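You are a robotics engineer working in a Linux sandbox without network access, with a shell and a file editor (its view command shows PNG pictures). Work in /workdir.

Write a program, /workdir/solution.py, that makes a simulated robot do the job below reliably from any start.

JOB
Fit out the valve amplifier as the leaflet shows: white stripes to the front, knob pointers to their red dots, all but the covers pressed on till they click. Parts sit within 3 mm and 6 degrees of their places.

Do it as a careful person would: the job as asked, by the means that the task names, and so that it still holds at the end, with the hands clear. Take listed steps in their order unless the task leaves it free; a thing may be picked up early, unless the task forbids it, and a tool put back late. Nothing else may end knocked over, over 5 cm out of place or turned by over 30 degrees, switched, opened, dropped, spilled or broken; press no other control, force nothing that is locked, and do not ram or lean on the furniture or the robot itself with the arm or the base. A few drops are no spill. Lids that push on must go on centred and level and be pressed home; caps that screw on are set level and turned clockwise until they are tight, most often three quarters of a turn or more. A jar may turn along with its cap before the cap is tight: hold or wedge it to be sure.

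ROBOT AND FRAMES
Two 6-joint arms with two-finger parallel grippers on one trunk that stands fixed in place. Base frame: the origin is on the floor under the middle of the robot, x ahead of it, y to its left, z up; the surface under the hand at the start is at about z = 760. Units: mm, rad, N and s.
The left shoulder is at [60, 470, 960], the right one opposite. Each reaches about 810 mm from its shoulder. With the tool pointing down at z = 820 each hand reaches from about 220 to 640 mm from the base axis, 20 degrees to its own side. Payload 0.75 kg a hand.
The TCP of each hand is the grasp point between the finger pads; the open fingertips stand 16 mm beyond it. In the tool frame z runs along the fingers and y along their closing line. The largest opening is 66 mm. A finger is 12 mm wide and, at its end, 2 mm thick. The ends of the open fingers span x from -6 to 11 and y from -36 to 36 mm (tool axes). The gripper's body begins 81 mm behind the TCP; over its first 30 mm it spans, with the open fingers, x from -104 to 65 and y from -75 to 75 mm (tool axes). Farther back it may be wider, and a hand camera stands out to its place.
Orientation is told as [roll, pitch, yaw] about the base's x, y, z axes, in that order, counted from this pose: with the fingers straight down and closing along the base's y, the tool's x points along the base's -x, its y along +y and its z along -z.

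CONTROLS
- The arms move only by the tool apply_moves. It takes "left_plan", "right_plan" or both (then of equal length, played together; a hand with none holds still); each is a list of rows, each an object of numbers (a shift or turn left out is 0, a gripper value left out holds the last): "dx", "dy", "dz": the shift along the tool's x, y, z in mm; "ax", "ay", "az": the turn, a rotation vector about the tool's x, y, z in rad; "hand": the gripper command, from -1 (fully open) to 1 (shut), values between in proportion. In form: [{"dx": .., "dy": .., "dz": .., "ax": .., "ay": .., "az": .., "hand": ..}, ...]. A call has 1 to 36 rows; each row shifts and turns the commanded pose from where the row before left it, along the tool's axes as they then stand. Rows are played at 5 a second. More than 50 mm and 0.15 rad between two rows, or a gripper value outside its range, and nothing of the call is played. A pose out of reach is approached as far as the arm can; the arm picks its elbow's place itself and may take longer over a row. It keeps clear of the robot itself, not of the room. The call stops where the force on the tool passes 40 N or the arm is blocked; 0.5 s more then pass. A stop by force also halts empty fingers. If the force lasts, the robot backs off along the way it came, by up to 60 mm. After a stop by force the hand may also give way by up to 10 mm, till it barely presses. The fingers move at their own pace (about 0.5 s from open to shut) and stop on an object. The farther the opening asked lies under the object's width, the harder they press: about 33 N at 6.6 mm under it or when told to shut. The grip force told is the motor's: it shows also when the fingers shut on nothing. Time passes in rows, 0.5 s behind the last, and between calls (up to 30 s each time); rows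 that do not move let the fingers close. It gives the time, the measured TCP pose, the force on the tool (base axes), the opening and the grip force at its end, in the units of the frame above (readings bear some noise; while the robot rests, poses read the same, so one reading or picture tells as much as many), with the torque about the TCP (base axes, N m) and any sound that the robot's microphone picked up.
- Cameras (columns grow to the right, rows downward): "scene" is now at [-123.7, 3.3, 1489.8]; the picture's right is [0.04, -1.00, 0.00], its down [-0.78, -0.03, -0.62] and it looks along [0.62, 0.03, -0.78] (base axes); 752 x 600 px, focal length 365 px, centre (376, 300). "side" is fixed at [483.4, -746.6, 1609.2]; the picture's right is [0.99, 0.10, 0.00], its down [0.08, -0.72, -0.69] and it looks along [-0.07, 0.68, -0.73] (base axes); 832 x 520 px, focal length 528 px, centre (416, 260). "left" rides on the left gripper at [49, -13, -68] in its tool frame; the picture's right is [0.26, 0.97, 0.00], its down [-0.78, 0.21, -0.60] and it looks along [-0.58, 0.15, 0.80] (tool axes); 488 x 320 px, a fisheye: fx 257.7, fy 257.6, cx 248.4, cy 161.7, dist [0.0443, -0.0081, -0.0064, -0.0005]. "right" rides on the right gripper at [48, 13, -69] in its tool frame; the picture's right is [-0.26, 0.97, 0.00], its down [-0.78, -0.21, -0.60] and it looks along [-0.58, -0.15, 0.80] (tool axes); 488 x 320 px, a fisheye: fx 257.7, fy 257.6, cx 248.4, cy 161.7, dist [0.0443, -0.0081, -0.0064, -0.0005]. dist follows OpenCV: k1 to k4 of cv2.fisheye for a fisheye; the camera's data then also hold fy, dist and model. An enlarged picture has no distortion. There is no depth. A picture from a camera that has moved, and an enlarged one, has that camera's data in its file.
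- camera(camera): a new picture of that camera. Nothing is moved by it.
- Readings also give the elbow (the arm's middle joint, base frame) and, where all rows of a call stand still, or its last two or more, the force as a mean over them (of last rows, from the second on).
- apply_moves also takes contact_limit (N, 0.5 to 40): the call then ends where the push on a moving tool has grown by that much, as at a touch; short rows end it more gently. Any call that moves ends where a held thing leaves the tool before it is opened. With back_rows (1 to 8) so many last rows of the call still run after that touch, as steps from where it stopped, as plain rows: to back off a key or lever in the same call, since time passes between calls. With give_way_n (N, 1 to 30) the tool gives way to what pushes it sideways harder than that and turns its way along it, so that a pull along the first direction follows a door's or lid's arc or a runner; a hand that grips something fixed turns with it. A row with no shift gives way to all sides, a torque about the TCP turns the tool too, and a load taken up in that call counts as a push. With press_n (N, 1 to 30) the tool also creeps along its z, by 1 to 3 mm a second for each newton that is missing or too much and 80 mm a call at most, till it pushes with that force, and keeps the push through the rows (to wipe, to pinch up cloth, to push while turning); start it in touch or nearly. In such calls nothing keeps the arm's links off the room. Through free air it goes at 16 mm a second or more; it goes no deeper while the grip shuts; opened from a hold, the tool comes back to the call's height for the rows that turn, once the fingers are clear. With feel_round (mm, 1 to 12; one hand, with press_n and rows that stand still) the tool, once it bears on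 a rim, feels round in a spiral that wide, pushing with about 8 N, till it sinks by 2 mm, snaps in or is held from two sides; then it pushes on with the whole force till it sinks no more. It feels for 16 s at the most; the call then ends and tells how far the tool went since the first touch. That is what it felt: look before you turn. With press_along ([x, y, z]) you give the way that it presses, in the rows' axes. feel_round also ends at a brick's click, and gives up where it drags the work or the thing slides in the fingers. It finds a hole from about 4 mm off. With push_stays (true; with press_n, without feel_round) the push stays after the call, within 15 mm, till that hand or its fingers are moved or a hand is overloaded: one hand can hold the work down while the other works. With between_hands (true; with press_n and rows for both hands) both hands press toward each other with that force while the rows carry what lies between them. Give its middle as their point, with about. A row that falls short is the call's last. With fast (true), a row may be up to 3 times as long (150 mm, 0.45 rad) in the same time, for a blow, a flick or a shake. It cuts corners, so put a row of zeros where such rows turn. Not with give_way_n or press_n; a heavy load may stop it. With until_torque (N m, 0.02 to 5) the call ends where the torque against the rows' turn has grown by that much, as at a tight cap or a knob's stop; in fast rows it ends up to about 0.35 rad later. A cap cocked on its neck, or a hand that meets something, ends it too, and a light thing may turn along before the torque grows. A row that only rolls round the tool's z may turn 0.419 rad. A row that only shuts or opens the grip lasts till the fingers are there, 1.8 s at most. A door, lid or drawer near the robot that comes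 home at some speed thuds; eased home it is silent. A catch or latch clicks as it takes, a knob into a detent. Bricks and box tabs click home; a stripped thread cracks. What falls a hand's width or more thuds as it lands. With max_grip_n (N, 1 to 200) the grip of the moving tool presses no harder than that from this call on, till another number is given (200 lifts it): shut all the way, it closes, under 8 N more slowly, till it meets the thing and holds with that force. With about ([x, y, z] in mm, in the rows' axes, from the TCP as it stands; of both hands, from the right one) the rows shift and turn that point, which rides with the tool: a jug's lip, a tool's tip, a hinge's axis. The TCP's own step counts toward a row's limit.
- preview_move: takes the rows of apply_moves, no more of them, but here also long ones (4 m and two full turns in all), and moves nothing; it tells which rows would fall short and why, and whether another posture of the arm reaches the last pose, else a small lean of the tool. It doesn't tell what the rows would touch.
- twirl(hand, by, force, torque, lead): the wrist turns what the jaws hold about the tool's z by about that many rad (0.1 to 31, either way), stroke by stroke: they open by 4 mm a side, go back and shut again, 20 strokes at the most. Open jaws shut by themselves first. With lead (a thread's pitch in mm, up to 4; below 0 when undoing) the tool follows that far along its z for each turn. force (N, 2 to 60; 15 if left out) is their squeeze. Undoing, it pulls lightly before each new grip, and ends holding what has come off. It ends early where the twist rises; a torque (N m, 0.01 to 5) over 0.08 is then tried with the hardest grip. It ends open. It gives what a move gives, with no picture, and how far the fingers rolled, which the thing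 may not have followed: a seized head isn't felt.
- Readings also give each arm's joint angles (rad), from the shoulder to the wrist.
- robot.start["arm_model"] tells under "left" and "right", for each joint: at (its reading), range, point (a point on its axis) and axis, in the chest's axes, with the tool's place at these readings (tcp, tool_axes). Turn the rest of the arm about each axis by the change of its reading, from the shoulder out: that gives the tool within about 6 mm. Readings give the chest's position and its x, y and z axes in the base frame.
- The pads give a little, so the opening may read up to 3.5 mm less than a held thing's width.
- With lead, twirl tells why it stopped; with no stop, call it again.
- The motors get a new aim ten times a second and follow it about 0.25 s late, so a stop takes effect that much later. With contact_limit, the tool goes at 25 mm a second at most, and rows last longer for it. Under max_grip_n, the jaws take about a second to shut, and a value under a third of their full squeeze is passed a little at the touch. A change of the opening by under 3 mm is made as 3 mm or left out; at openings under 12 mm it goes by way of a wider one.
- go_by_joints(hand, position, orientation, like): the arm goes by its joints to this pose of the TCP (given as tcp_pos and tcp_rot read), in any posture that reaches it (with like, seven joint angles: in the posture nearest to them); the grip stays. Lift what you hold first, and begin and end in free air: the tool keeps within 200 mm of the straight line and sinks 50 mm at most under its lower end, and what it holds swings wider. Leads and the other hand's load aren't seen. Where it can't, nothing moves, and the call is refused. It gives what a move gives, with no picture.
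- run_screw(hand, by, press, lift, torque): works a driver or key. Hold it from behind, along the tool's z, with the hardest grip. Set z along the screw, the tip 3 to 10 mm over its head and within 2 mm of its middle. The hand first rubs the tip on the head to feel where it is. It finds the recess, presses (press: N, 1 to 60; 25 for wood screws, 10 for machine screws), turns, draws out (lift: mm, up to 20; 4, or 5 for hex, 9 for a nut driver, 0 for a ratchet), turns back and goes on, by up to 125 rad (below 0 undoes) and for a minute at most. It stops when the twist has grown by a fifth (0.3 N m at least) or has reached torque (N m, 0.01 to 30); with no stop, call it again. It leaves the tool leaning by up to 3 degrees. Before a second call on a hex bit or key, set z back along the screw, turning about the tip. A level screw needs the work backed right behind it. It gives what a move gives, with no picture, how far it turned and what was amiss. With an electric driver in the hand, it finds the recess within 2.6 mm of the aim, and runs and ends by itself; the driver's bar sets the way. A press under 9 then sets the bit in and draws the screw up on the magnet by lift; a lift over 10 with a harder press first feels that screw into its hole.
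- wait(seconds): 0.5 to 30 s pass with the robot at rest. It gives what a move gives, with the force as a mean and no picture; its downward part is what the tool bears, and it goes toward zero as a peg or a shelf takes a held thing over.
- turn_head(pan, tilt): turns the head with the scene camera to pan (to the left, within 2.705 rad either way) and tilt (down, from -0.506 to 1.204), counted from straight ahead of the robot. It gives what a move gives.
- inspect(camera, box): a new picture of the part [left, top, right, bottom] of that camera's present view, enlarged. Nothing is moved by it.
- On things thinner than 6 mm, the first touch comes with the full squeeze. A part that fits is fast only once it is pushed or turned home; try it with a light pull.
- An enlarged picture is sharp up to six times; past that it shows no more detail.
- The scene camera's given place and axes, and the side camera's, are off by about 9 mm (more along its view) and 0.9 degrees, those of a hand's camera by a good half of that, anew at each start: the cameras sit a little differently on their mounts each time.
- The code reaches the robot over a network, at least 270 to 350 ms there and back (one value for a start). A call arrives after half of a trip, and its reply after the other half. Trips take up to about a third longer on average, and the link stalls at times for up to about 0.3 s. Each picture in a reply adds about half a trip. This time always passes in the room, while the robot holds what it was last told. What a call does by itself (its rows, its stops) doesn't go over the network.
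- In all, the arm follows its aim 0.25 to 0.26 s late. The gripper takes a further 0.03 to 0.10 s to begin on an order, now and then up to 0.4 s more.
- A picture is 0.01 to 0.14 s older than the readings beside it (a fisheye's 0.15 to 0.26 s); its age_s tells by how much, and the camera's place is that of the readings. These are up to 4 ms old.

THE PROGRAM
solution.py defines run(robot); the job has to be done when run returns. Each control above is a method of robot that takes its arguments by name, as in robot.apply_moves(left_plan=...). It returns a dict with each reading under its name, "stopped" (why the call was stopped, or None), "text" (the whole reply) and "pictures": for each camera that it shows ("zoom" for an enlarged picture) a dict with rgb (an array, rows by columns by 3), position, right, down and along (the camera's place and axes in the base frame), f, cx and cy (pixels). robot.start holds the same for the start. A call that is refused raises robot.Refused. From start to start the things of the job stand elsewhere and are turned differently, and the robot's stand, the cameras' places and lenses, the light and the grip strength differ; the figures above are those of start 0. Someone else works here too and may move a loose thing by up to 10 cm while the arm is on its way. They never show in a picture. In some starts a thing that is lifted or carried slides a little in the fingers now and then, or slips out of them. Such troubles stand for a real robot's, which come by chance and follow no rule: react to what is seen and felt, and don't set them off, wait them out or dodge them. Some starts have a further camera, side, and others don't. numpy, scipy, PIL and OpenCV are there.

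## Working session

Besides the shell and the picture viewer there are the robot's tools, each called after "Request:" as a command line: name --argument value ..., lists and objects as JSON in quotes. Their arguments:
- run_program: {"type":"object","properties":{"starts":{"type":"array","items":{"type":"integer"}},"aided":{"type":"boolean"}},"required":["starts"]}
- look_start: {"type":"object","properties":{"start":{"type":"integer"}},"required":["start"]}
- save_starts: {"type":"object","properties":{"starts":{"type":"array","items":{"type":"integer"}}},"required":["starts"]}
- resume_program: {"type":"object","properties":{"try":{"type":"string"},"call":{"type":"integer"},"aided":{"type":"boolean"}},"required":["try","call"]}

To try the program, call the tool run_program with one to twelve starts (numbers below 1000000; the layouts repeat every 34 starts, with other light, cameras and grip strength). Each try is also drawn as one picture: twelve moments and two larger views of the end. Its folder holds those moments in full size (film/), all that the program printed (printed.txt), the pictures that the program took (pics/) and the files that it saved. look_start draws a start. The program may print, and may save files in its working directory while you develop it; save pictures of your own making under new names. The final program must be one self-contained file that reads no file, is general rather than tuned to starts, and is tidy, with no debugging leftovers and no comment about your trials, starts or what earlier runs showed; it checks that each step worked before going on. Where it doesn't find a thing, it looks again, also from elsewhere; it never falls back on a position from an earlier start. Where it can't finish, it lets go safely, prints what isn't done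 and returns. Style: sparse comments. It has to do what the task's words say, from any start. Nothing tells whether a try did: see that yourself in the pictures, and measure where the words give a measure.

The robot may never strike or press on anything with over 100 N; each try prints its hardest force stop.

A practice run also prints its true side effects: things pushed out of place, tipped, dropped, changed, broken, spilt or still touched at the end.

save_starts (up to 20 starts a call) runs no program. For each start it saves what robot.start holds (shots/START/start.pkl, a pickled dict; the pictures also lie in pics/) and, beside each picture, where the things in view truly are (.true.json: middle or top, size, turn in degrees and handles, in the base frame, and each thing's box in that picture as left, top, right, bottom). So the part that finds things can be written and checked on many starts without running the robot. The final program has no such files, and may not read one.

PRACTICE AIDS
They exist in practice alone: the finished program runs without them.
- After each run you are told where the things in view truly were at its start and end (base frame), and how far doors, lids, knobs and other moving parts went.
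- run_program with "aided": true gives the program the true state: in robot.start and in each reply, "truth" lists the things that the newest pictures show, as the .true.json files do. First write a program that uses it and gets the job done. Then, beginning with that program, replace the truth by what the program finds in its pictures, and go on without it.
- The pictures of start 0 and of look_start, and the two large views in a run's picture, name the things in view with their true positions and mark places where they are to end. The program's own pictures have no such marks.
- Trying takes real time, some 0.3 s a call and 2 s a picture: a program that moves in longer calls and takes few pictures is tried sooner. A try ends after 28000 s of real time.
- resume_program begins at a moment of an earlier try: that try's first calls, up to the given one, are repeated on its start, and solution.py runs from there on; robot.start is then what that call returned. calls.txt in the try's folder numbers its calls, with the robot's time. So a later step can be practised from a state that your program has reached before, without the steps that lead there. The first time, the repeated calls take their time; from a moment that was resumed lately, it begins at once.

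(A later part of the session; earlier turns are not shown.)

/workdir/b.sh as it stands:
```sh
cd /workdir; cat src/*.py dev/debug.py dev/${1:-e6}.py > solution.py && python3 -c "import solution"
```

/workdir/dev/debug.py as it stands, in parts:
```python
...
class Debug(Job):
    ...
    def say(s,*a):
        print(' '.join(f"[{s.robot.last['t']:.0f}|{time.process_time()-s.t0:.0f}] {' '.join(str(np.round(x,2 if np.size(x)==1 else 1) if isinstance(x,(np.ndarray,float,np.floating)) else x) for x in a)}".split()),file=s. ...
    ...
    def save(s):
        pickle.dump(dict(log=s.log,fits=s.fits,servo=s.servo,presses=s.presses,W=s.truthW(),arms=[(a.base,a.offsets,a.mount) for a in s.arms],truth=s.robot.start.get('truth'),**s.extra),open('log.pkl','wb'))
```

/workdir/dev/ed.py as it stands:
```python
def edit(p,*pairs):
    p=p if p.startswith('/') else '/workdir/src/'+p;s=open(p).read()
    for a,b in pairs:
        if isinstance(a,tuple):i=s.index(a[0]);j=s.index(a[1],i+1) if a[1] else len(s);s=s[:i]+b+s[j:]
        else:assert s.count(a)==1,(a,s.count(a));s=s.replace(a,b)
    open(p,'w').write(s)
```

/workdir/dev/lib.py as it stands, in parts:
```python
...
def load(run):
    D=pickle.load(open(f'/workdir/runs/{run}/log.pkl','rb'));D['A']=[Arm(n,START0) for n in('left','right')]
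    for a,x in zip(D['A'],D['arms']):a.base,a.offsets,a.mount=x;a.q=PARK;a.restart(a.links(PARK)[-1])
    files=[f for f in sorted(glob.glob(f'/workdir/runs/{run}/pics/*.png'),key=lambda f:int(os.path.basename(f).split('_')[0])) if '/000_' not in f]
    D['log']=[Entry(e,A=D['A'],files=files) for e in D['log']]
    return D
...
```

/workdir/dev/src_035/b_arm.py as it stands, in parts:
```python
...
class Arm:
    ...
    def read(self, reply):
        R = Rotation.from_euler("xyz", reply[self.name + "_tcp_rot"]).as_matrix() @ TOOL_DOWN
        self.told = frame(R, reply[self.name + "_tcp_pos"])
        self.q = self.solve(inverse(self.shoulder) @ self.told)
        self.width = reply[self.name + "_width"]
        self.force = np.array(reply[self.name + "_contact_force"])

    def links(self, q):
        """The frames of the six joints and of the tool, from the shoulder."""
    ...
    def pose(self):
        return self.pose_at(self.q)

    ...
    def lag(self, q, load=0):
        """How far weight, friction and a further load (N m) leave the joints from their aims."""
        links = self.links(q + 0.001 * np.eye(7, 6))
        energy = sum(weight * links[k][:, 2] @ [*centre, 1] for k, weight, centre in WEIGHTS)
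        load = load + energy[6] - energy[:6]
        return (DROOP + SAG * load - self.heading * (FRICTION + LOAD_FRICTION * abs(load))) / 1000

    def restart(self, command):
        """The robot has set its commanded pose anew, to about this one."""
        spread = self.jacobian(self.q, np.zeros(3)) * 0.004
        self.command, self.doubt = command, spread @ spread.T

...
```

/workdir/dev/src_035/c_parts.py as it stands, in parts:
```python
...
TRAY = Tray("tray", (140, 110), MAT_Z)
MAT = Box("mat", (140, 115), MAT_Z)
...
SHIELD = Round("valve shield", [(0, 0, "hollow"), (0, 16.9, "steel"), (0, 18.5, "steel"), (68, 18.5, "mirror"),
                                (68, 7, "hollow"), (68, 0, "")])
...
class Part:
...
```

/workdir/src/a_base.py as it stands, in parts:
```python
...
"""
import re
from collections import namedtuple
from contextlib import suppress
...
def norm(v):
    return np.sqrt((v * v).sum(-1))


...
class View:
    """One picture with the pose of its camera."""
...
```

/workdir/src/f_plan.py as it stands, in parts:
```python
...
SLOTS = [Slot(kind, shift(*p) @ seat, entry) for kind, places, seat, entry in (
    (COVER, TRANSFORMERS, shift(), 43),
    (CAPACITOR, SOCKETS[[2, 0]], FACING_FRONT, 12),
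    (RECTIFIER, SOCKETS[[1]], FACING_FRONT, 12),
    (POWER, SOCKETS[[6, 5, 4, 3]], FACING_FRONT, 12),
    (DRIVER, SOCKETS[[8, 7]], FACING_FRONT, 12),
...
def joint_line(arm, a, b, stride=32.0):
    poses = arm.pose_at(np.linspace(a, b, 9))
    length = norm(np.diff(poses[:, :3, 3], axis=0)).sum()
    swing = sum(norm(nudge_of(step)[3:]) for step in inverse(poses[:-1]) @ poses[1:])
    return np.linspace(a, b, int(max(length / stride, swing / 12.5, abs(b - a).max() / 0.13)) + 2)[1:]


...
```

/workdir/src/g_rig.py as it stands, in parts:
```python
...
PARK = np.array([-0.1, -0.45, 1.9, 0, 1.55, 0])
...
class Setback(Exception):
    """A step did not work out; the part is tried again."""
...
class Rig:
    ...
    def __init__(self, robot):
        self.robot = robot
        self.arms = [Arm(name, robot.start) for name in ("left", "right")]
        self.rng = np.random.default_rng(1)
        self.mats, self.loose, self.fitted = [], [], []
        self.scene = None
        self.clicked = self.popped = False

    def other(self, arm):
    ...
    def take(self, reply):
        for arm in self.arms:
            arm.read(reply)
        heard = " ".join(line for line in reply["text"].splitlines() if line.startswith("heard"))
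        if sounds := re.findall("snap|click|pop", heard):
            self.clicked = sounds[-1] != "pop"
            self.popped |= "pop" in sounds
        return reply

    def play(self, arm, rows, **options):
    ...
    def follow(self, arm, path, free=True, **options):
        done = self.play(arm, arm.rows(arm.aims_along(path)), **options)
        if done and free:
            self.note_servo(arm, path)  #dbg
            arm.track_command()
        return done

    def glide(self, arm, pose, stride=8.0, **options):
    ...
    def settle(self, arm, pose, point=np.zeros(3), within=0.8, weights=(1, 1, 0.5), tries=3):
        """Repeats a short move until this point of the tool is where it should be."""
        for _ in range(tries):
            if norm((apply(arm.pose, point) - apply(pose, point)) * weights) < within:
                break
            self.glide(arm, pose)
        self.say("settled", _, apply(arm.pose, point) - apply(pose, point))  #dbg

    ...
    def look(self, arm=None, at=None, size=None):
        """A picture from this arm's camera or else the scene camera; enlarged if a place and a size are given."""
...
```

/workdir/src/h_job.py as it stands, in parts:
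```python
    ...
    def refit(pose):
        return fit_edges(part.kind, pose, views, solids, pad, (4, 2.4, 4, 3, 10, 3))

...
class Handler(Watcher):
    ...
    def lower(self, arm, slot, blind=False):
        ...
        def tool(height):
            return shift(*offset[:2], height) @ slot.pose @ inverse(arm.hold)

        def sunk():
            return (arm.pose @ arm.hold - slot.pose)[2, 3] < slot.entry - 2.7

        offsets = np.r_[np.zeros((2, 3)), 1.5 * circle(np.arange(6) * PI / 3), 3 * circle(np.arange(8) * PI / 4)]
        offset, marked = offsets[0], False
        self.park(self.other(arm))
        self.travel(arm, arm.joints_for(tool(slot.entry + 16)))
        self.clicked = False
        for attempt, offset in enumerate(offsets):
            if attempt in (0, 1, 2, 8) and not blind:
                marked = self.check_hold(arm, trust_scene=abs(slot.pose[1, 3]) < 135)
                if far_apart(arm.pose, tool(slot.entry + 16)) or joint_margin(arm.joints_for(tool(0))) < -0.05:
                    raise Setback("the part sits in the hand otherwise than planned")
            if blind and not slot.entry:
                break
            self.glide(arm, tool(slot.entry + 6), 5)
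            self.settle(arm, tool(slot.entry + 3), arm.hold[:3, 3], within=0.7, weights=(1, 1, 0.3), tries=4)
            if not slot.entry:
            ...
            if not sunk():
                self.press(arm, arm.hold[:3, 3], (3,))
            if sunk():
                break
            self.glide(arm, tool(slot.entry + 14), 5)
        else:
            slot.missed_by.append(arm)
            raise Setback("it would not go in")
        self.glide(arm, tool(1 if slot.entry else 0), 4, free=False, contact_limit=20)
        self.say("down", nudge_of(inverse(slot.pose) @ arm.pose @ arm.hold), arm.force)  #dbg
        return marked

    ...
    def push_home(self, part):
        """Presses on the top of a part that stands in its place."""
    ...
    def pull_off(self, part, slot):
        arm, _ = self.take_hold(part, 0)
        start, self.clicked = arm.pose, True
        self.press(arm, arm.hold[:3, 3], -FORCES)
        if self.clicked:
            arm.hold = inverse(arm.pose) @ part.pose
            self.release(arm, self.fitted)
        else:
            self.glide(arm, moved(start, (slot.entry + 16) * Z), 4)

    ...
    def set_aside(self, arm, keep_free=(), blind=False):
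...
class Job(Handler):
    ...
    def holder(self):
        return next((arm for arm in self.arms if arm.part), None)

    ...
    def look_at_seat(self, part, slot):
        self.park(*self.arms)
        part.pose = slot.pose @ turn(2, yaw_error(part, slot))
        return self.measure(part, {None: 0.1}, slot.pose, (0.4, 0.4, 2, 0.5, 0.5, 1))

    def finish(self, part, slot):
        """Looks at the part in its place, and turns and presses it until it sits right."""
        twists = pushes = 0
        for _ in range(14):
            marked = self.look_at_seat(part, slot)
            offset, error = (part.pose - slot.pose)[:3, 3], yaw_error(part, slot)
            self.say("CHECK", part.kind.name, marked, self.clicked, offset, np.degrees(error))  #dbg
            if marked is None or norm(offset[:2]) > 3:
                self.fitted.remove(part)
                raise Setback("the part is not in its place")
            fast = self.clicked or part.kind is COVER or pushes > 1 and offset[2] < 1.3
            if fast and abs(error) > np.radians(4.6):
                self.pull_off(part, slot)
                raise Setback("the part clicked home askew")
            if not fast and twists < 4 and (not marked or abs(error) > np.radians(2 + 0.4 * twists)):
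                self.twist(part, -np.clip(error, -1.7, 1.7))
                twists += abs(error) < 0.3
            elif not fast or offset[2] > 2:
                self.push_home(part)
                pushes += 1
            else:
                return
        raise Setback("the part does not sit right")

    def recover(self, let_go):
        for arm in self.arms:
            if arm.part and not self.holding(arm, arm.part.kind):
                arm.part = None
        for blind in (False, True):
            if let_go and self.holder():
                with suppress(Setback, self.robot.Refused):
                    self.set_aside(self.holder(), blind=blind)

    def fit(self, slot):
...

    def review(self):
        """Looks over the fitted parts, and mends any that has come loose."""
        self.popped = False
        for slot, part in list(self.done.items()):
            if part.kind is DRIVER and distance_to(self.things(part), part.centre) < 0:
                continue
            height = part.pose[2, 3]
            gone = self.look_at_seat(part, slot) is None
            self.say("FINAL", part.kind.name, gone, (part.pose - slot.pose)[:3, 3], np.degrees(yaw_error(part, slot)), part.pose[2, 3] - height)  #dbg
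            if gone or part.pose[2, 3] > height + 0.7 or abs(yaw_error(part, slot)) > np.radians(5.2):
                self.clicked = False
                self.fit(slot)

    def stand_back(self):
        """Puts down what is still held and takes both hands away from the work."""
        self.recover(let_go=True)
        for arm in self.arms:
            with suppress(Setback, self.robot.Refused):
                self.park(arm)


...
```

View /workdir/v/a.png

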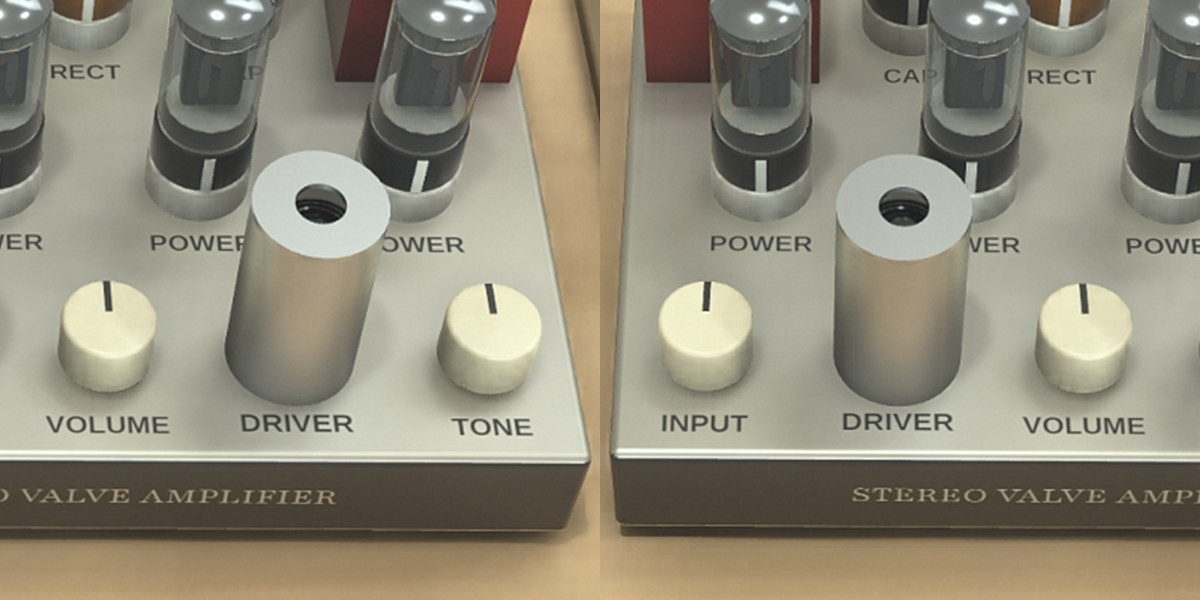

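```bash
cd /workdir && grep -B12 "heard: pop" runs/021_start8/notes.txt | cut -c1-120 | head -8;  grep -A9 "heard: pop" runs/021_start8/notes.txt | cut -c1-120 | tail -5; cat > /tmp/a.py <<'EOF'
exec(open('dev/lib.py').read())
R=[]
for run in sorted(os.listdir('runs')):
  if run[:3]<'029' or not os.path.exists(f'runs/{run}/log.pkl'):continue
  D=pickle.load(open(f'runs/{run}/log.pkl','rb'));G={}
  for p in D.get('presses',[]):
    if p['hold'] is None:continue
    T=p['pose']@p['hold']
    for s in SLOTS[-2:]:
        d=T[:3,3]-s.pose[:3,3]
        if norm(d[:2])<5 and abs(d[2])<5:G.setdefault((s.pose[1,3],p['start'].tobytes()),[]).append((p,d,T))
  last={k[0]:v for k,v in G.items()};cnt={y:sum(k[0]==y for k in G) for y in last}
  for y,v in last.items():
    if cnt[y]<2:continue
    p,d,T=v[-1];d0=(p['start']@p['hold'])[:3,3]-[-64,y,45]
    R.append((max(norm(x[1][:2]) for x in v),run,y,d0.round(1),d.round(1),(d+60*T[:3,2]-60*Z).round(1)[:2],p['force'],round(np.degrees(np.arccos(-p['pose'][2,2])))))
R.sort(key=lambda r:-r[0]);print(len(R),np.percentile([r[0] for r in R],[10,50,90]),np.percentile([norm(r[3][:2]) for r in R],[10,50,90]))
for r in R[:14]:print(round(r[0],1),*r[1:])
EOF
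python3 /tmp/a.py; cat dev/e8.py | head -30
```

```text
[928|30] fit 54 [-1.6 -2.6 0. -0.1 0.5 -0.3] 0.47 258 0.02 2.42
[932|30] pick pick [-0.3 -0.9 -1. 0.4 0.4 -0.1]
[932|30] settled 0 [1. 0.4 0.9]
[934|30] width 35.4
[936|30] fit 55 [ 2.1 -2.8 -1.1 -0.8 -0.2 -0. ] 0.49 233 2.05 0.14
[936|30] PLAN valve shield [ -35.5 -257.5 56.4] lying True right 3.62 h56/t45
[949|31] fit 56 [-1. 2.7 1.9 0.5 -0.7 -0. ] 0.81 208 0.62 0.1
[953|31] settled 0 [ 0.6 -0. 0.5]
[964|31] TEXT heard: pop
[964|31] press 20 [-0.5 -1. -1.2] [-0.2 0. -0.2] F [ 4.7 4.4 15.4]
[966|31] TEXT heard: snap
[966|31] press 26 [-0.6 -1.2 -1.4] [-0.2 0. -0.2] F [ 4. 3.1 21. ]
[971|31] PLACED valve shield True
119 [0.55 0.93 1.93] [0.2  0.5  1.06]
2.9 040_start2056 53.0 [-0.6  0.2  1.2] [-0.8  2.9 -2.3] [-0.9  2.2] 29 14
2.8 040_start2058 -53.0 [-1.5 -1.4  1.5] [-1.1 -2.3  0.2] [-1.1 -2.2] 23 45
2.5 030_start118 -53.0 [-1.2 -0.5  1.1] [-0.9 -2.3 -0.9] [-1.2 -1.8] 23 44
2.4 037_start1028 -53.0 [-0.2 -1.3  1.3] [-0.4 -1.5 -0.6] [-0.2 -1.4] 23 45
2.2 029_start14 -53.0 [-1.1  0.2  1.5] [-0.8  0.1 -0.1] [-1.2 -0.1] 29 45
2.2 035_start373 -53.0 [-0.4 -0.6  0.9] [-0.3 -2.2 -0.5] [-0.8 -1.7] 23 44
2.1 030_start19 -53.0 [-0.5 -1.4  0.8] [ 0.4 -2.1 -0.6] [-0.3 -2. ] 23 45
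2.1 030_start120 53.0 [-0.6 -0.2  2. ] [-0.6 -0.  -1.6] [-0.5 -0.1] 29 15
2.1 040_start2056 -53.0 [-0.2 -0.7  0.9] [-0.3 -0.5 -1. ] [ 0.1 -0.4] 29 45
2.1 039_start2040 -53.0 [-0.  -0.7  1. ] [-1.8  0.9 -2.9] [-1.5  0.9] 29 0
2.0 039_start2046 53.0 [ 0.2 -0.   1. ] [-0.6 -1.9 -4. ] [-0.  -1.5] 29 30
2.0 029_start10 53.0 [-0.2  0.6  0.7] [-0.2  0.5 -1.2] [-0.2  0.3] 23 31
1.9 030_start19 53.0 [-0.4 -0.7  1.1] [ 0.7 -1.  -0.7] [ 0.4 -1. ] 29 45
1.8 029_start23 -53.0 [-0.8 -0.8  1.4] [-1.2 -1.2  0.2] [-0.9 -0.9] 23 45
def run(robot):
    s=Debug(robot);L=[];rng=np.random.default_rng(int(robot.start['left_tcp_pos'][0]*10))
    def both(paths,tag):
        plans={a.name+'_plan':a.rows(a.aims_along(p)) for a,p in zip(s.arms,paths)};n=max(map(len,plans.values()))
        plans={k:[{}]*(n-len(v))+v for k,v in plans.items()}
        for i in range(0,n,36):r=s.take(s.robot.apply_moves(**{k:v[i:i+36] for k,v in plans.items()}))
        L.append(dict(tag=tag,t=r['t'],stopped=r['stopped'],**{a.name:dict(q=a.q,aim=a.aim,goal=p[-1],step=p[-1]-p[-2],heading=a.heading,J=r[a.name+'_joint angles'],F=a.force,T=r[a.name+'_ft_torque']) for a,p in zip(s.arms,paths)}))
    try:
        for a in s.arms:
            c=a.links(PARK)[-1];pose=a.shoulder@c
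            s.take(s.robot.go_by_joints(hand=a.name,position=pose[:3,3].tolist(),orientation=Rotation.from_matrix(pose[:3,:3]@TOOL_DOWN).as_euler("xyz").tolist(),like=np.insert(PARK,2,0).tolist()));a.restart(c)
        for i in range(45):
            Ts=[]
            for a in s.arms:
                while True:
                    T=shift(rng.uniform(280,660),a.side*rng.uniform(190,400),rng.uniform(980,1040))@turn(2,rng.uniform(-PI,PI))@turn(1,PI-abs(rng.normal()*.7))@turn(2,rng.uniform(-PI,PI))
                    q=a.joints_for(shift(z=np.array([0,60]))@T)
                    if joint_margin(q).min()>.1 and abs(q[:,3]).max()<1.6 and T[2,2]<0 and a.side*(T[1,3]-200*T[1,2])>150 and T[0,3]-150*T[0,2]<600 and T[0,3]<600:break
                Ts.append(T)
            both([joint_line(a,a.q,a.joints_for(shift(z=50)@T)) for a,T in zip(s.arms,Ts)],'travel')
            for z,n,tag in((12,6,'down'),(3,3,'near'),(-5,4,'probe'),(25,5,'up')):
                both([np.linspace(a.q,a.joints_for(shift(z=z)@T),n+1)[1:] for a,T in zip(s.arms,Ts)],tag)
    except Exception:s.say(traceback.format_exc());raise
    finally:pickle.dump(L,open('log.pkl','wb'))
```

```bash
cd /workdir && cat > dev/res.py <<'EOF'
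def resumed(robot,run,nfit):
    D=pickle.load(open(f'/workdir/runs/{run}/log.pkl','rb'));S0=pickle.load(open('/workdir/shots/0/start.pkl','rb'))
    st=dict(S0);st.update(robot.wait(seconds=.5));st['arm_model']=S0['arm_model'];st['pictures']={n:robot.camera(camera=n)['pictures'][n] for n in('left','right','scene')}
    class R:
        start=st;Refused=robot.Refused
        def __getattr__(s,n):return getattr(robot,n)
    s=Debug(R())
    for a,x in zip(s.arms,D['arms']):a.base,a.offsets,a.mount=x;a.restart(a.links(a.q-a.lag(a.q))[-1])
    s.scene=View(st['pictures']['scene']);s.scene.pose=[e for e in D['log'] if e['cam']=='scene'][-1]['pose']
    s.mats=[Part(k,T) for k,T in zip((TRAY,MAT),D['surveys'][-1]['mats'])]
    for slot in SLOTS[:nfit]:
        p=Part(slot.kind,slot.pose);p.keyed=True;p.closed_end=6;s.fitted.append(p);s.done[slot]=p
    return s
def tell(s,tag):
    s.look();s.look(s.arms[1]);s.say(tag,*[f"{t['name'][:8]} {t['centre']} tilt {t.get('tilt')}" for t in s.robot.truth or [] if t['name'] in('driver valve','valve shield') and t['centre'][1]<-100])
EOF
cat dev/res.py > dev/e19.py; cat >> dev/e19.py <<'EOF'
def run(robot):
    s=resumed(robot,'040_start2058',16);slot=SLOTS[-1];p=s.done[slot]
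    try:
        a=s.arms[1]
        for d in(.2,-.2,0):s.follow(a,joint_line(a,a.q,PARK+d*np.array([1,-1,-1,1,1,1])*.5))
        s.look_at_seat(p,slot);tell(s,'before')
        s.clicked=False;s.push_home(p);s.look_at_seat(p,slot);tell(s,'pushed')
    except Exception:s.say(traceback.format_exc())
    finally:s.save()
EOF
sh b.sh e19
```

```text
(no output)
```

Request:
resume_program --try "040_start2058" --call 1143 --aided true

```text
start 2058: the program ran to its end; ended at 1970 s after 40 calls; force stops 0; side effects: none; picture: runs/041_start2058/film.png
truly, at the start (base frame, mm): transformer cover middle [520.0, -305.0, 792.0], turned -90.0 degrees; transformer cover middle [534.0, -433.0, 792.0], turned -85.0 degrees; power valve middle [335.0, 287.0, 811.0], turned -94.0 degrees; power valve middle [425.0, 209.0, 811.0], turned -94.0 degrees; power valve middle [420.0, 137.0, 811.0], turned -94.0 degrees; power valve middle [520.0, 203.0, 811.0], turned -94.0 degrees; driver valve middle [325.0, 144.0, 799.0], turned -94.0 degrees; driver valve middle [430.0, 281.0, 799.0], turned -94.0 degrees; rectifier valve middle [515.0, 131.0, 817.0], turned -94.0 degrees; capacitor middle [371.0, 230.0, 783.0], turned 123.0 degrees; capacitor middle [487.0, 293.0, 783.0], turned 45.0 degrees; valve shield middle [446.0, -293.0, 786.0], turned 120.0 degrees; valve shield middle [453.0, -368.0, 786.0], turned 99.0 degrees; amplifier knob middle [335.0, -290.0, 776.0], turned -90.0 degrees; amplifier knob middle [317.0, -359.0, 776.0], turned 102.0 degrees; amplifier knob middle [330.0, -410.0, 776.0], turned -88.0 degrees
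truly, at the end (base frame, mm): transformer cover middle [496.0, -178.0, 828.0], turned 0.0 degrees; transformer cover middle [496.0, 28.0, 828.0], turned 90.0 degrees; power valve middle [430.0, -106.0, 847.0], turned -89.0 degrees; power valve middle [430.0, 18.0, 847.0], turned -90.0 degrees; power valve middle [430.0, -168.0, 847.0], turned -91.0 degrees; power valve middle [430.0, -44.0, 847.0], turned -91.0 degrees; driver valve middle [365.0, -128.0, 835.0], turned -90.0 degrees; driver valve middle [366.0, -22.0, 835.0], turned -90.0 degrees; rectifier valve middle [497.0, -75.0, 853.0], turned -90.0 degrees; capacitor middle [497.0, -28.0, 837.0], turned -90.0 degrees; capacitor middle [497.0, -122.0, 837.0], turned -90.0 degrees; valve shield middle [366.0, -22.0, 838.0], turned -147.0 degrees; valve shield middle [366.0, -128.0, 838.0], turned -121.0 degrees; amplifier knob middle [364.0, -75.0, 816.0], turned -89.0 degrees; amplifier knob middle [364.0, 33.0, 816.0], turned -91.0 degrees; amplifier knob middle [364.0, -183.0, 816.0], turned -90.0 degrees
```

```bash
cd /workdir; cut -c1-200 runs/041_start2058/notes.txt
```

```text
[1927|0] fit 0 [-0. -0. 0.1 0. 0.1 -0. ] 0.88 136 0.0
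[1927|0] before driver v [365.0, -128.0, 835.0] tilt 0 valve sh [365.0, -128.0, 839.0] tilt 0
[1945|0] settled 2 [0.3 0.2 0.2]
[1951|0] press 8 [ 0.3 -0.2 -0.2] [0.1 0.1 0. ] F [0.6 0.5 9.6]
[1954|0] press 16 [ 0.1 -0.2 -0.4] [-0.2 -0.2 -0. ] F [ 0.5 0. 15. ]
[1955|0] TEXT appl heard: snap
[1957|0] press 23 [-0.3 -0.3 -1.4] [-0.2 -0.2 -0.2] F [ 3.4 2.5 16.7]
[1968|0] fit 1 [-0. 0. -0.6 0. 0.1 -0. ] 0.89 136 0.0
[1968|0] pushed driver v [365.0, -128.0, 835.0] tilt 0 valve sh [366.0, -128.0, 838.0] tilt 0
```

```bash
cd /workdir && grep -n "clicked" src/*.py | cut -c1-140 && cat > /tmp/e.py <<'EOF'
exec(open('dev/ed.py').read())
edit('g_rig.py',
 ("        self.clicked = self.popped = False\n", "        self.clicks, self.popped = 0, False\n"),
 ("""        if sounds := re.findall("snap|click|pop", heard):
            self.clicked = sounds[-1] != "pop"
            self.popped |= "pop" in sounds
        return reply
""", '''        self.clicks += heard.count("snap") + heard.count("click") - heard.count("pop")
        self.popped |= "pop" in heard
        return reply

    @property
    def clicked(self):
        """Whether more has clicked home than has popped loose since the count began."""
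        return self.clicks > 0
'''))
edit('a_base.py',("import re\n",""))
edit('h_job.py',
 ("""        self.clicked = False
        for attempt, offset""", """        self.clicks = 0
        for attempt, offset"""),
 ("start, self.clicked = arm.pose, True", "start, self.clicks = arm.pose, 1"),
 ("""                self.clicked = False
                self.fit(slot)
""", """                self.refit(slot)
"""),
 ("""    def review(self):
""", """    def refit(self, slot):
        self.clicks = 0
        self.fit(slot)

    def review(self):
"""),
 ("""                raise Setback("the part clicked home askew")
""", """                raise Setback("the part clicked home askew")
            if fast and part.kind is SHIELD and self.popped and not self.clicked:
                self.mend_under(part, slot)
                raise Setback("the valve under it came loose")
"""),
 ("""    def recover(self, let_go):
""", '''    def mend_under(self, shield, slot):
        """Takes a shield off again and presses home the valve that it hid."""
        self.pull_off(shield, slot)
        if self.holder():
            self.set_aside(self.holder())
            self.refit(min(self.done, key=lambda each: norm((each.pose - slot.pose)[:2, 3])))

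    def recover(self, let_go):
'''),
 ("""        self.glide(arm, tool(1 if slot.entry else 0), 4, free=False, contact_limit=20)
""", """        if slot.kind is SHIELD and slot.entry and self.glide(arm, tool(6), 4, free=False, contact_limit=20):
            self.settle(arm, tool(5), arm.hold[:3, 3], within=0.7, weights=(1, 1, 0.1), tries=4)
        self.glide(arm, tool(1 if slot.entry else 0), 4, free=False, contact_limit=20)
"""))
EOF
python3 /tmp/e.py; grep -n "\bre\." src/*.py dev/debug.py; cat dev/res.py > dev/e19.py; cat >> dev/e19.py <<'EOF'
def run(robot):
    s=resumed(robot,'040_start2058',16);slot=SLOTS[-1];p=s.done[slot]
    try:
        for a in s.arms:
            for d in(.2,-.2,0):s.follow(a,joint_line(a,a.q,PARK+d*np.array([1,-1,-1,1,1,1])*.5))
        s.refit(slot);tell(s,'pushed')
        s.popped=True;s.refit(slot);tell(s,'mended');s.stand_back()
    except Exception:s.say(traceback.format_exc())
    finally:s.save()
EOF
sh b.sh e19
```

```text
src/g_rig.py:27:        self.clicked = self.popped = False
src/g_rig.py:43:            self.clicked = sounds[-1] != "pop"
src/h_job.py:313:        self.clicked = False
src/h_job.py:341:        start, trim, clicked = arm.pose, 0, self.clicked
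src/h_job.py:349:            if self.clicked != clicked or not done or norm(arm.force) > 35 or norm((arm.pose - start)[:3, 3] * [1, 1, 0.6])
src/h_job.py:393:        start, self.clicked = arm.pose, True
src/h_job.py:395:        if self.clicked:
src/h_job.py:577:            elif not self.clicked:
src/h_job.py:593:            self.say("CHECK", part.kind.name, marked, self.clicked, offset, np.degrees(error))  #dbg
src/h_job.py:597:            fast = self.clicked or part.kind is COVER or pushes > 1 and offset[2] < 1.3
src/h_job.py:600:                raise Setback("the part clicked home askew")
src/h_job.py:654:                self.clicked = False
```

Request:
resume_program --try "040_start2058" --call 1143 --aided true

```text
start 2058: the program ran to its end; ended at 2306 s after 246 calls; force stops 1, the hardest at 44 N; side effects: none; picture: runs/042_start2058/film.png
truly, at the start (base frame, mm): transformer cover middle [520.0, -305.0, 792.0], turned -90.0 degrees; transformer cover middle [534.0, -433.0, 792.0], turned -85.0 degrees; power valve middle [335.0, 287.0, 811.0], turned -94.0 degrees; power valve middle [425.0, 209.0, 811.0], turned -94.0 degrees; power valve middle [420.0, 137.0, 811.0], turned -94.0 degrees; power valve middle [520.0, 203.0, 811.0], turned -94.0 degrees; driver valve middle [325.0, 144.0, 799.0], turned -94.0 degrees; driver valve middle [430.0, 281.0, 799.0], turned -94.0 degrees; rectifier valve middle [515.0, 131.0, 817.0], turned -94.0 degrees; capacitor middle [371.0, 230.0, 783.0], turned 123.0 degrees; capacitor middle [487.0, 293.0, 783.0], turned 45.0 degrees; valve shield middle [446.0, -293.0, 786.0], turned 120.0 degrees; valve shield middle [453.0, -368.0, 786.0], turned 99.0 degrees; amplifier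 knob middle [335.0, -290.0, 776.0], turned -90.0 degrees; amplifier knob middle [317.0, -359.0, 776.0], turned 102.0 degrees; amplifier knob middle [330.0, -410.0, 776.0], turned -88.0 degrees
truly, at the end (base frame, mm): transformer cover middle [496.0, -178.0, 828.0], turned 0.0 degrees; transformer cover middle [496.0, 28.0, 828.0], turned 90.0 degrees; power valve middle [430.0, -106.0, 847.0], turned -89.0 degrees; power valve middle [430.0, 18.0, 847.0], turned -90.0 degrees; power valve middle [430.0, -168.0, 847.0], turned -91.0 degrees; power valve middle [430.0, -44.0, 847.0], turned -91.0 degrees; driver valve middle [365.0, -128.0, 835.0], turned -90.0 degrees; driver valve middle [366.0, -22.0, 835.0], turned -90.0 degrees; rectifier valve middle [497.0, -75.0, 853.0], turned -90.0 degrees; capacitor middle [497.0, -28.0, 837.0], turned -90.0 degrees; capacitor middle [497.0, -122.0, 837.0], turned -90.0 degrees; valve shield middle [366.0, -22.0, 838.0], turned -147.0 degrees; valve shield middle [366.0, -128.0, 838.0], turned -121.0 degrees; amplifier knob middle [364.0, -75.0, 816.0], turned -89.0 degrees; amplifier knob middle [364.0, 33.0, 816.0], turned -91.0 degrees; amplifier knob middle [364.0, -183.0, 816.0], turned -90.0 degrees
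```

```bash
cd /workdir && grep -vE " fit |press (8|16|23|29|35) " runs/042_start2058/notes.txt | cut -c1-140
```

```text
[1936|0] CHECK valve shield True False [-0. -0. 0.1] 0.0
[1952|0] settled 2 [ 0.1 -0.4 -0.3]
[1960|0] TEXT appl heard: snap
[1972|0] CHECK valve shield True True [-0. 0. -0.6] 0.0
[1972|0] pushed driver v [365.0, -128.0, 835.0] tilt 0 valve sh [366.0, -128.0, 838.0] tilt 0
[1972|0] CHECK valve shield True False [-0. 0. -0.6] 0.0
[1985|0] settled 1 [-0.3 -0.4 -0.7]
[2006|1] press 41 [-0.1 -0.5 -0.4] [0.1 0. 0. ] F [ 2.7 3. 32.2]
[2007|1] TEXT appl stopped in row 3 (right hand): the force on the tool passed its limit at 44 N (the readings are from after the
[2009|1] press 46 [-0.2 -0.4 0.1] [ 0.3 -0.2 0. ] F [0.8 3.4 3.4]
[2020|1] CHECK valve shield True False [-0. 0. -0.6] 0.0
[2031|1] settled 1 [-0.4 -0.1 -0.2]
[2051|1] press 41 [-0.1 -0.3 -0.4] [0. 0. 0.1] F [ 5.6 5.3 38.4]
[2062|1] CHECK valve shield True False [-0. 0. -0.6] 0.0
[2082|2] pick pick [-0.1 0.2 0.1 -0.2 -0.1 0.2] [1. 1. 2.3]
[2082|2] settled 0 [-0.2 -0.1 -0.1]
[2086|2] width 35.8
[2089|2] press -8 [-0. -0.1 0.3] [0. 0. 0.] F [ -4.3 -3.3 -12.8]
[2090|2] TEXT appl heard: pop, pop
[2092|2] press -16 [1.3 0.8 9.8] [ 0.6 -0.6 -0.1] F [-5.9 -7. -8.5]
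[2093|2] TEXT appl heard: snap
[2100|3] ASIDE valve shield [ -71.1 -213.8 7.9] 0
[2119|3] settled 2 [-0.3 0. -0.3]
[2122|3] down [-0.7 -0.7 0.9 -0.1 0.4 -0.3] [1.2 0. 3.3]
[2133|3] CHECK driver valve True False [ 0. -0.1 0.4] 0.2
[2145|3] settled 1 [-0.5 0. -0.4]
[2165|4] press 41 [-0.1 -0.3 -1. ] [-0. -0.3 0. ] F [ 3.3 1.3 35.6]
[2176|4] CHECK driver valve True False [ 0. -0.1 0.4] 0.15
[2190|4] settled 2 [ 0. 0.1 -0.3]
[2210|4] press 41 [-0. -0.2 -0.4] [0.1 0. 0.2] F [ 2.6 4.1 36.3]
[2221|4] CHECK driver valve True False [ 0. -0.1 0.4] 0.22
[2221|4] SETBACK valve shield the valve under it came loose
[2221|6] PLAN valve shield [ -70.5 -213.2 42.7] up True right 0.0 h42/t0
[2241|6] pick pick [1.4 0.2 0.1 0.2 0.4 0.4] [1.5 1. 2.7]
[2244|6] settled 1 [-1. 0.1 -0.1]
[2247|6] width 34.9
[2251|6] PLAN valve shield [ -69.4 -212. 73.1] up True right 0.0 h42/t0
[2267|6] settled 1 [0.5 0.1 0.9]
[2270|6] probe 0 [-1.1 -0.4 -5.1 -0.1 0.5 -0. ] [1. 1.4 2.4]
[2275|7] settled 0 [-0.5 0.2 0.9]
[2278|7] down [-0. 0.1 1. -0.3 0. -0.7] [1.3 1.4 3.4]
[2285|7] TEXT appl heard: snap
[2305|7] CHECK valve shield True True [-0. 0. -0.6] 0.0
[2305|7] mended driver v [365.0, -128.0, 835.0] tilt 0 valve sh [366.0, -128.0, 838.0] tilt 0
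```

```bash
cd /workdir && awk -F'[[|]' '$2>=440 && $2<=900' runs/040_start2055/notes.txt | grep -vE "press|settled|width" | cut -c1-150 | head -30; echo =====; awk -F'[[|]' '$2>=380 && $2<=560' runs/040_start2056/notes.txt | grep -vE "press|settled|width" | cut -c1-150 | head -24; echo ====; awk -F'[[|]' '$2>=505 && $2<=580' runs/040_start2059/notes.txt | grep -vE "press|settled|width" | cut -c1-150
```

```text
[446|63] fit 9 [-0.2 0.3 -0.8 -0.1 -0. -0.4] 0.86 156 0.02
[446|63] CHECK transformer cover True False [-0.2 0.3 -0.8] 0.0
[446|64] PLAN transformer cover [ 90.8 -230.2 32.2] up True right 0.82 h34/t30
[457|64] fit 10 [ 0.3 0.3 -0. -0.5 -0.3 -0. ] 0.84 228 0.0 0.53
[464|64] pick pick [-0.8 -0.4 0.8 0.3 0.2 -0.3] [2.4 0.3 2.8]
[471|64] fit 11 [ 0.1 -0.3 0.5 -0.5 0.4 -0.2] 0.84 210 0.04 0.63
[471|64] PLAN transformer cover [ 90. -230.2 60.9] up True right 1.62 h32/t30
[474|64] TEXT appl stopped in row 5 (right hand): the held thing left the tool; the commanded pose is now the measured one
[475|64] SETBACK transformer cover the arm was stopped on its way
[522|66] TRACE [-126. -560. 15.] missing transformer cover last valve shield [ -23.9 -333.3 42.6] 0.44
[559|68] TRACE [ 58. -232. 15.] missing transformer cover last valve shield [ -23.9 -333.3 42.6] 0.44
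[603|69] TRACE [ -94. -688. 15.] missing transformer cover last valve shield [ -23.9 -333.3 42.6] 0.44
[640|71] TRACE [ -30. -656. 15.] missing transformer cover last valve shield [ -23.9 -333.3 42.6] 0.44
[750|82] SURVEY missing min 0.35 mats [ 20.6 280. 3.7] [ 1.3 -285.2 -0. ]
[750|82] PLAN transformer cover [ 89.1 -229. 32.3] up True right 0.82 h34/t30
[767|82] fit 12 [ 0.2 0. 0.2 -0.6 -0. -0.1] 0.83 228 0.0 0.47
[775|82] pick pick [ 1.8 1.6 -2.2 -0.7 0.4 -0.3] [ 2.4 -0.2 2.5]
[787|82] fit 13 [ 0.3 0. 0.2 -0.8 -0.1 -0.6] 0.82 212 0.05 0.49
[787|82] PLAN transformer cover [ 89.8 -228.1 64.1] up True right 0.62 h34/t30
[792|83] fit 14 [-0.6 0.1 -0.1 0.1 0.2 0.2] 0.88 208 0.51 0.07
[810|83] probe 0 [ 0.2 -0. -3.7 -0.3 0.1 -0.4] [3.4 0.8 1.8]
[814|83] down [-0. -0.1 0.7 -0.3 0.4 -0.1] [2. 1.2 1.3]
[832|83] fit 15 [-0.2 -0.2 -0.7 -0. -0.4 0.4] 0.88 155 0.02
[832|83] CHECK transformer cover True False [-0.2 -0.2 -0.7] 0.0
[868|85] fit 16 [-0.6 0.1 0.4 0.7 0.2 -0. ] 0.7 622 mark -93 0.09 0.94 0.27 0.29 0.38 0.35
[868|85] study 0.53 False 0.0
[868|86] PLAN capacitor [-100.7 255.2 22.8] lying False left 9.04 h20/t90 h53/t30
[877|86] fit 17 [-0.1 0.3 0. -0.2 -0.5 0. ] 0.61 182 mark -150 0.04 0.0 0.36
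[884|86] pick pick [-0.6 0.3 -0.7 0.5 -0.4 0. ] [-2.9 3.1 2.2]
[890|86] fit 18 [-0.1 0.2 0.5 0.3 0.8 0. ] 0.61 180 mark 171 0.05 0.01 0.25
=====
[412|65] fit 8 [-0.8 -0.1 0.2 -1.9 0.5 -0.1] 0.61 554 mark 0 0.00 0.8 0.33 0.59 0.09 0.3
[412|65] study 0.48 False 0.0
[433|69] fit 9 [ 0.1 -0.8 -0.2 0.2 0.3 0. ] 0.68 146 mark -112 0.15 0.0 0.92
[440|69] pick pick [-1.4 1.2 -1.2 -0.6 -0.6 -0.3] [-2.9 -7.2 2.2]
[449|69] fit 10 [ 0.2 -0.4 0.1 -1.8 0. -0. ] 0.64 111 mark 121 0.01 0.0
[449|69] ASIDE driver valve [ 32.9 -241.4 23.3] 0
[458|70] fit 11 [ 0.1 0. -0.2 -0.1 0.9 0. ] 0.62 179 mark 172 0.10 0.02 0.82
[470|70] down [-0.1 0.9 -0.6 0.6 0. -0.1] [1.4 0.6 2.7]
[521|75] fit 12 [ 0.4 0.9 0.6 0.9 -0.9 0. ] 0.73 577 mark -1 0.64 1.95 0.13 0.41 0.48 0.68
[521|75] study 0.49 True 0.0
[521|77] PLAN capacitor [140. 374.3 22.2] lying True left 17.98 h58/t89 h20/t150 h44/t45
[538|78] fit 13 [-0.5 0.2 0.1 0.3 0. -0. ] 0.71 226 mark -3 0.41 0.0 1.86
[545|78] pick pick [ 1. -0.6 1.1 0. 0.5 0.4] [-4.3 1.6 2.5]
[551|78] fit 14 [-0.6 0.6 -0.9 0.3 0.5 -0. ] 0.8 157 mark 54 0.00 0.05 1.68
[551|78] PLAN capacitor [137.9 367.2 52.9] lying True left 15.08 h59/t89 h21/t135 h44/t45
====
[512|72] fit 13 [ 0.1 0.1 -0.1 -0.1 -0.3 0. ] 0.75 289 mark 13 0.48 0.0 0.19 0.29
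[520|72] meet [ 0.6 0.3 -0.1 0.1 0.1 0.6]
[536|73] fit 14 [-0.1 -0.3 -0.1 -0.4 0.4 -0. ] 0.75 191 mark 116 0.05 0.01 0.27
[536|73] PLAN capacitor [ 56. 84.1 193.9] lying True right 0.47 h53/t15
[548|73] fit 15 [ 0. -0.2 0.2 -0.1 -0.1 -0. ] 0.79 162 mark 77 0.00 0.14 0.01
[548|73] SETBACK capacitor the part sits in the hand otherwise than planned
[558|73] fit 16 [ 0. -0.2 -0.3 -0.1 -0.1 0. ] 0.71 203 mark -21 0.12 0.03 0.36
[564|73] fit 17 [-0. 0. 0. 0.1 0. 0. ] 0.74 233 mark -14 0.79 0.02 0.61
[564|74] PLAN capacitor [ 6. -122.5 194. ] lying True right 10.41 h53/t15 h20/t180 h42/t15
[580|74] fit 18 [ 0. -1. 0.4 -0.2 0.1 0. ] 0.71 295 mark -92 0.33 0.01 0.79 0.39
```

```bash
cd /workdir && sh b.sh && echo ok
```

```text
ok
```

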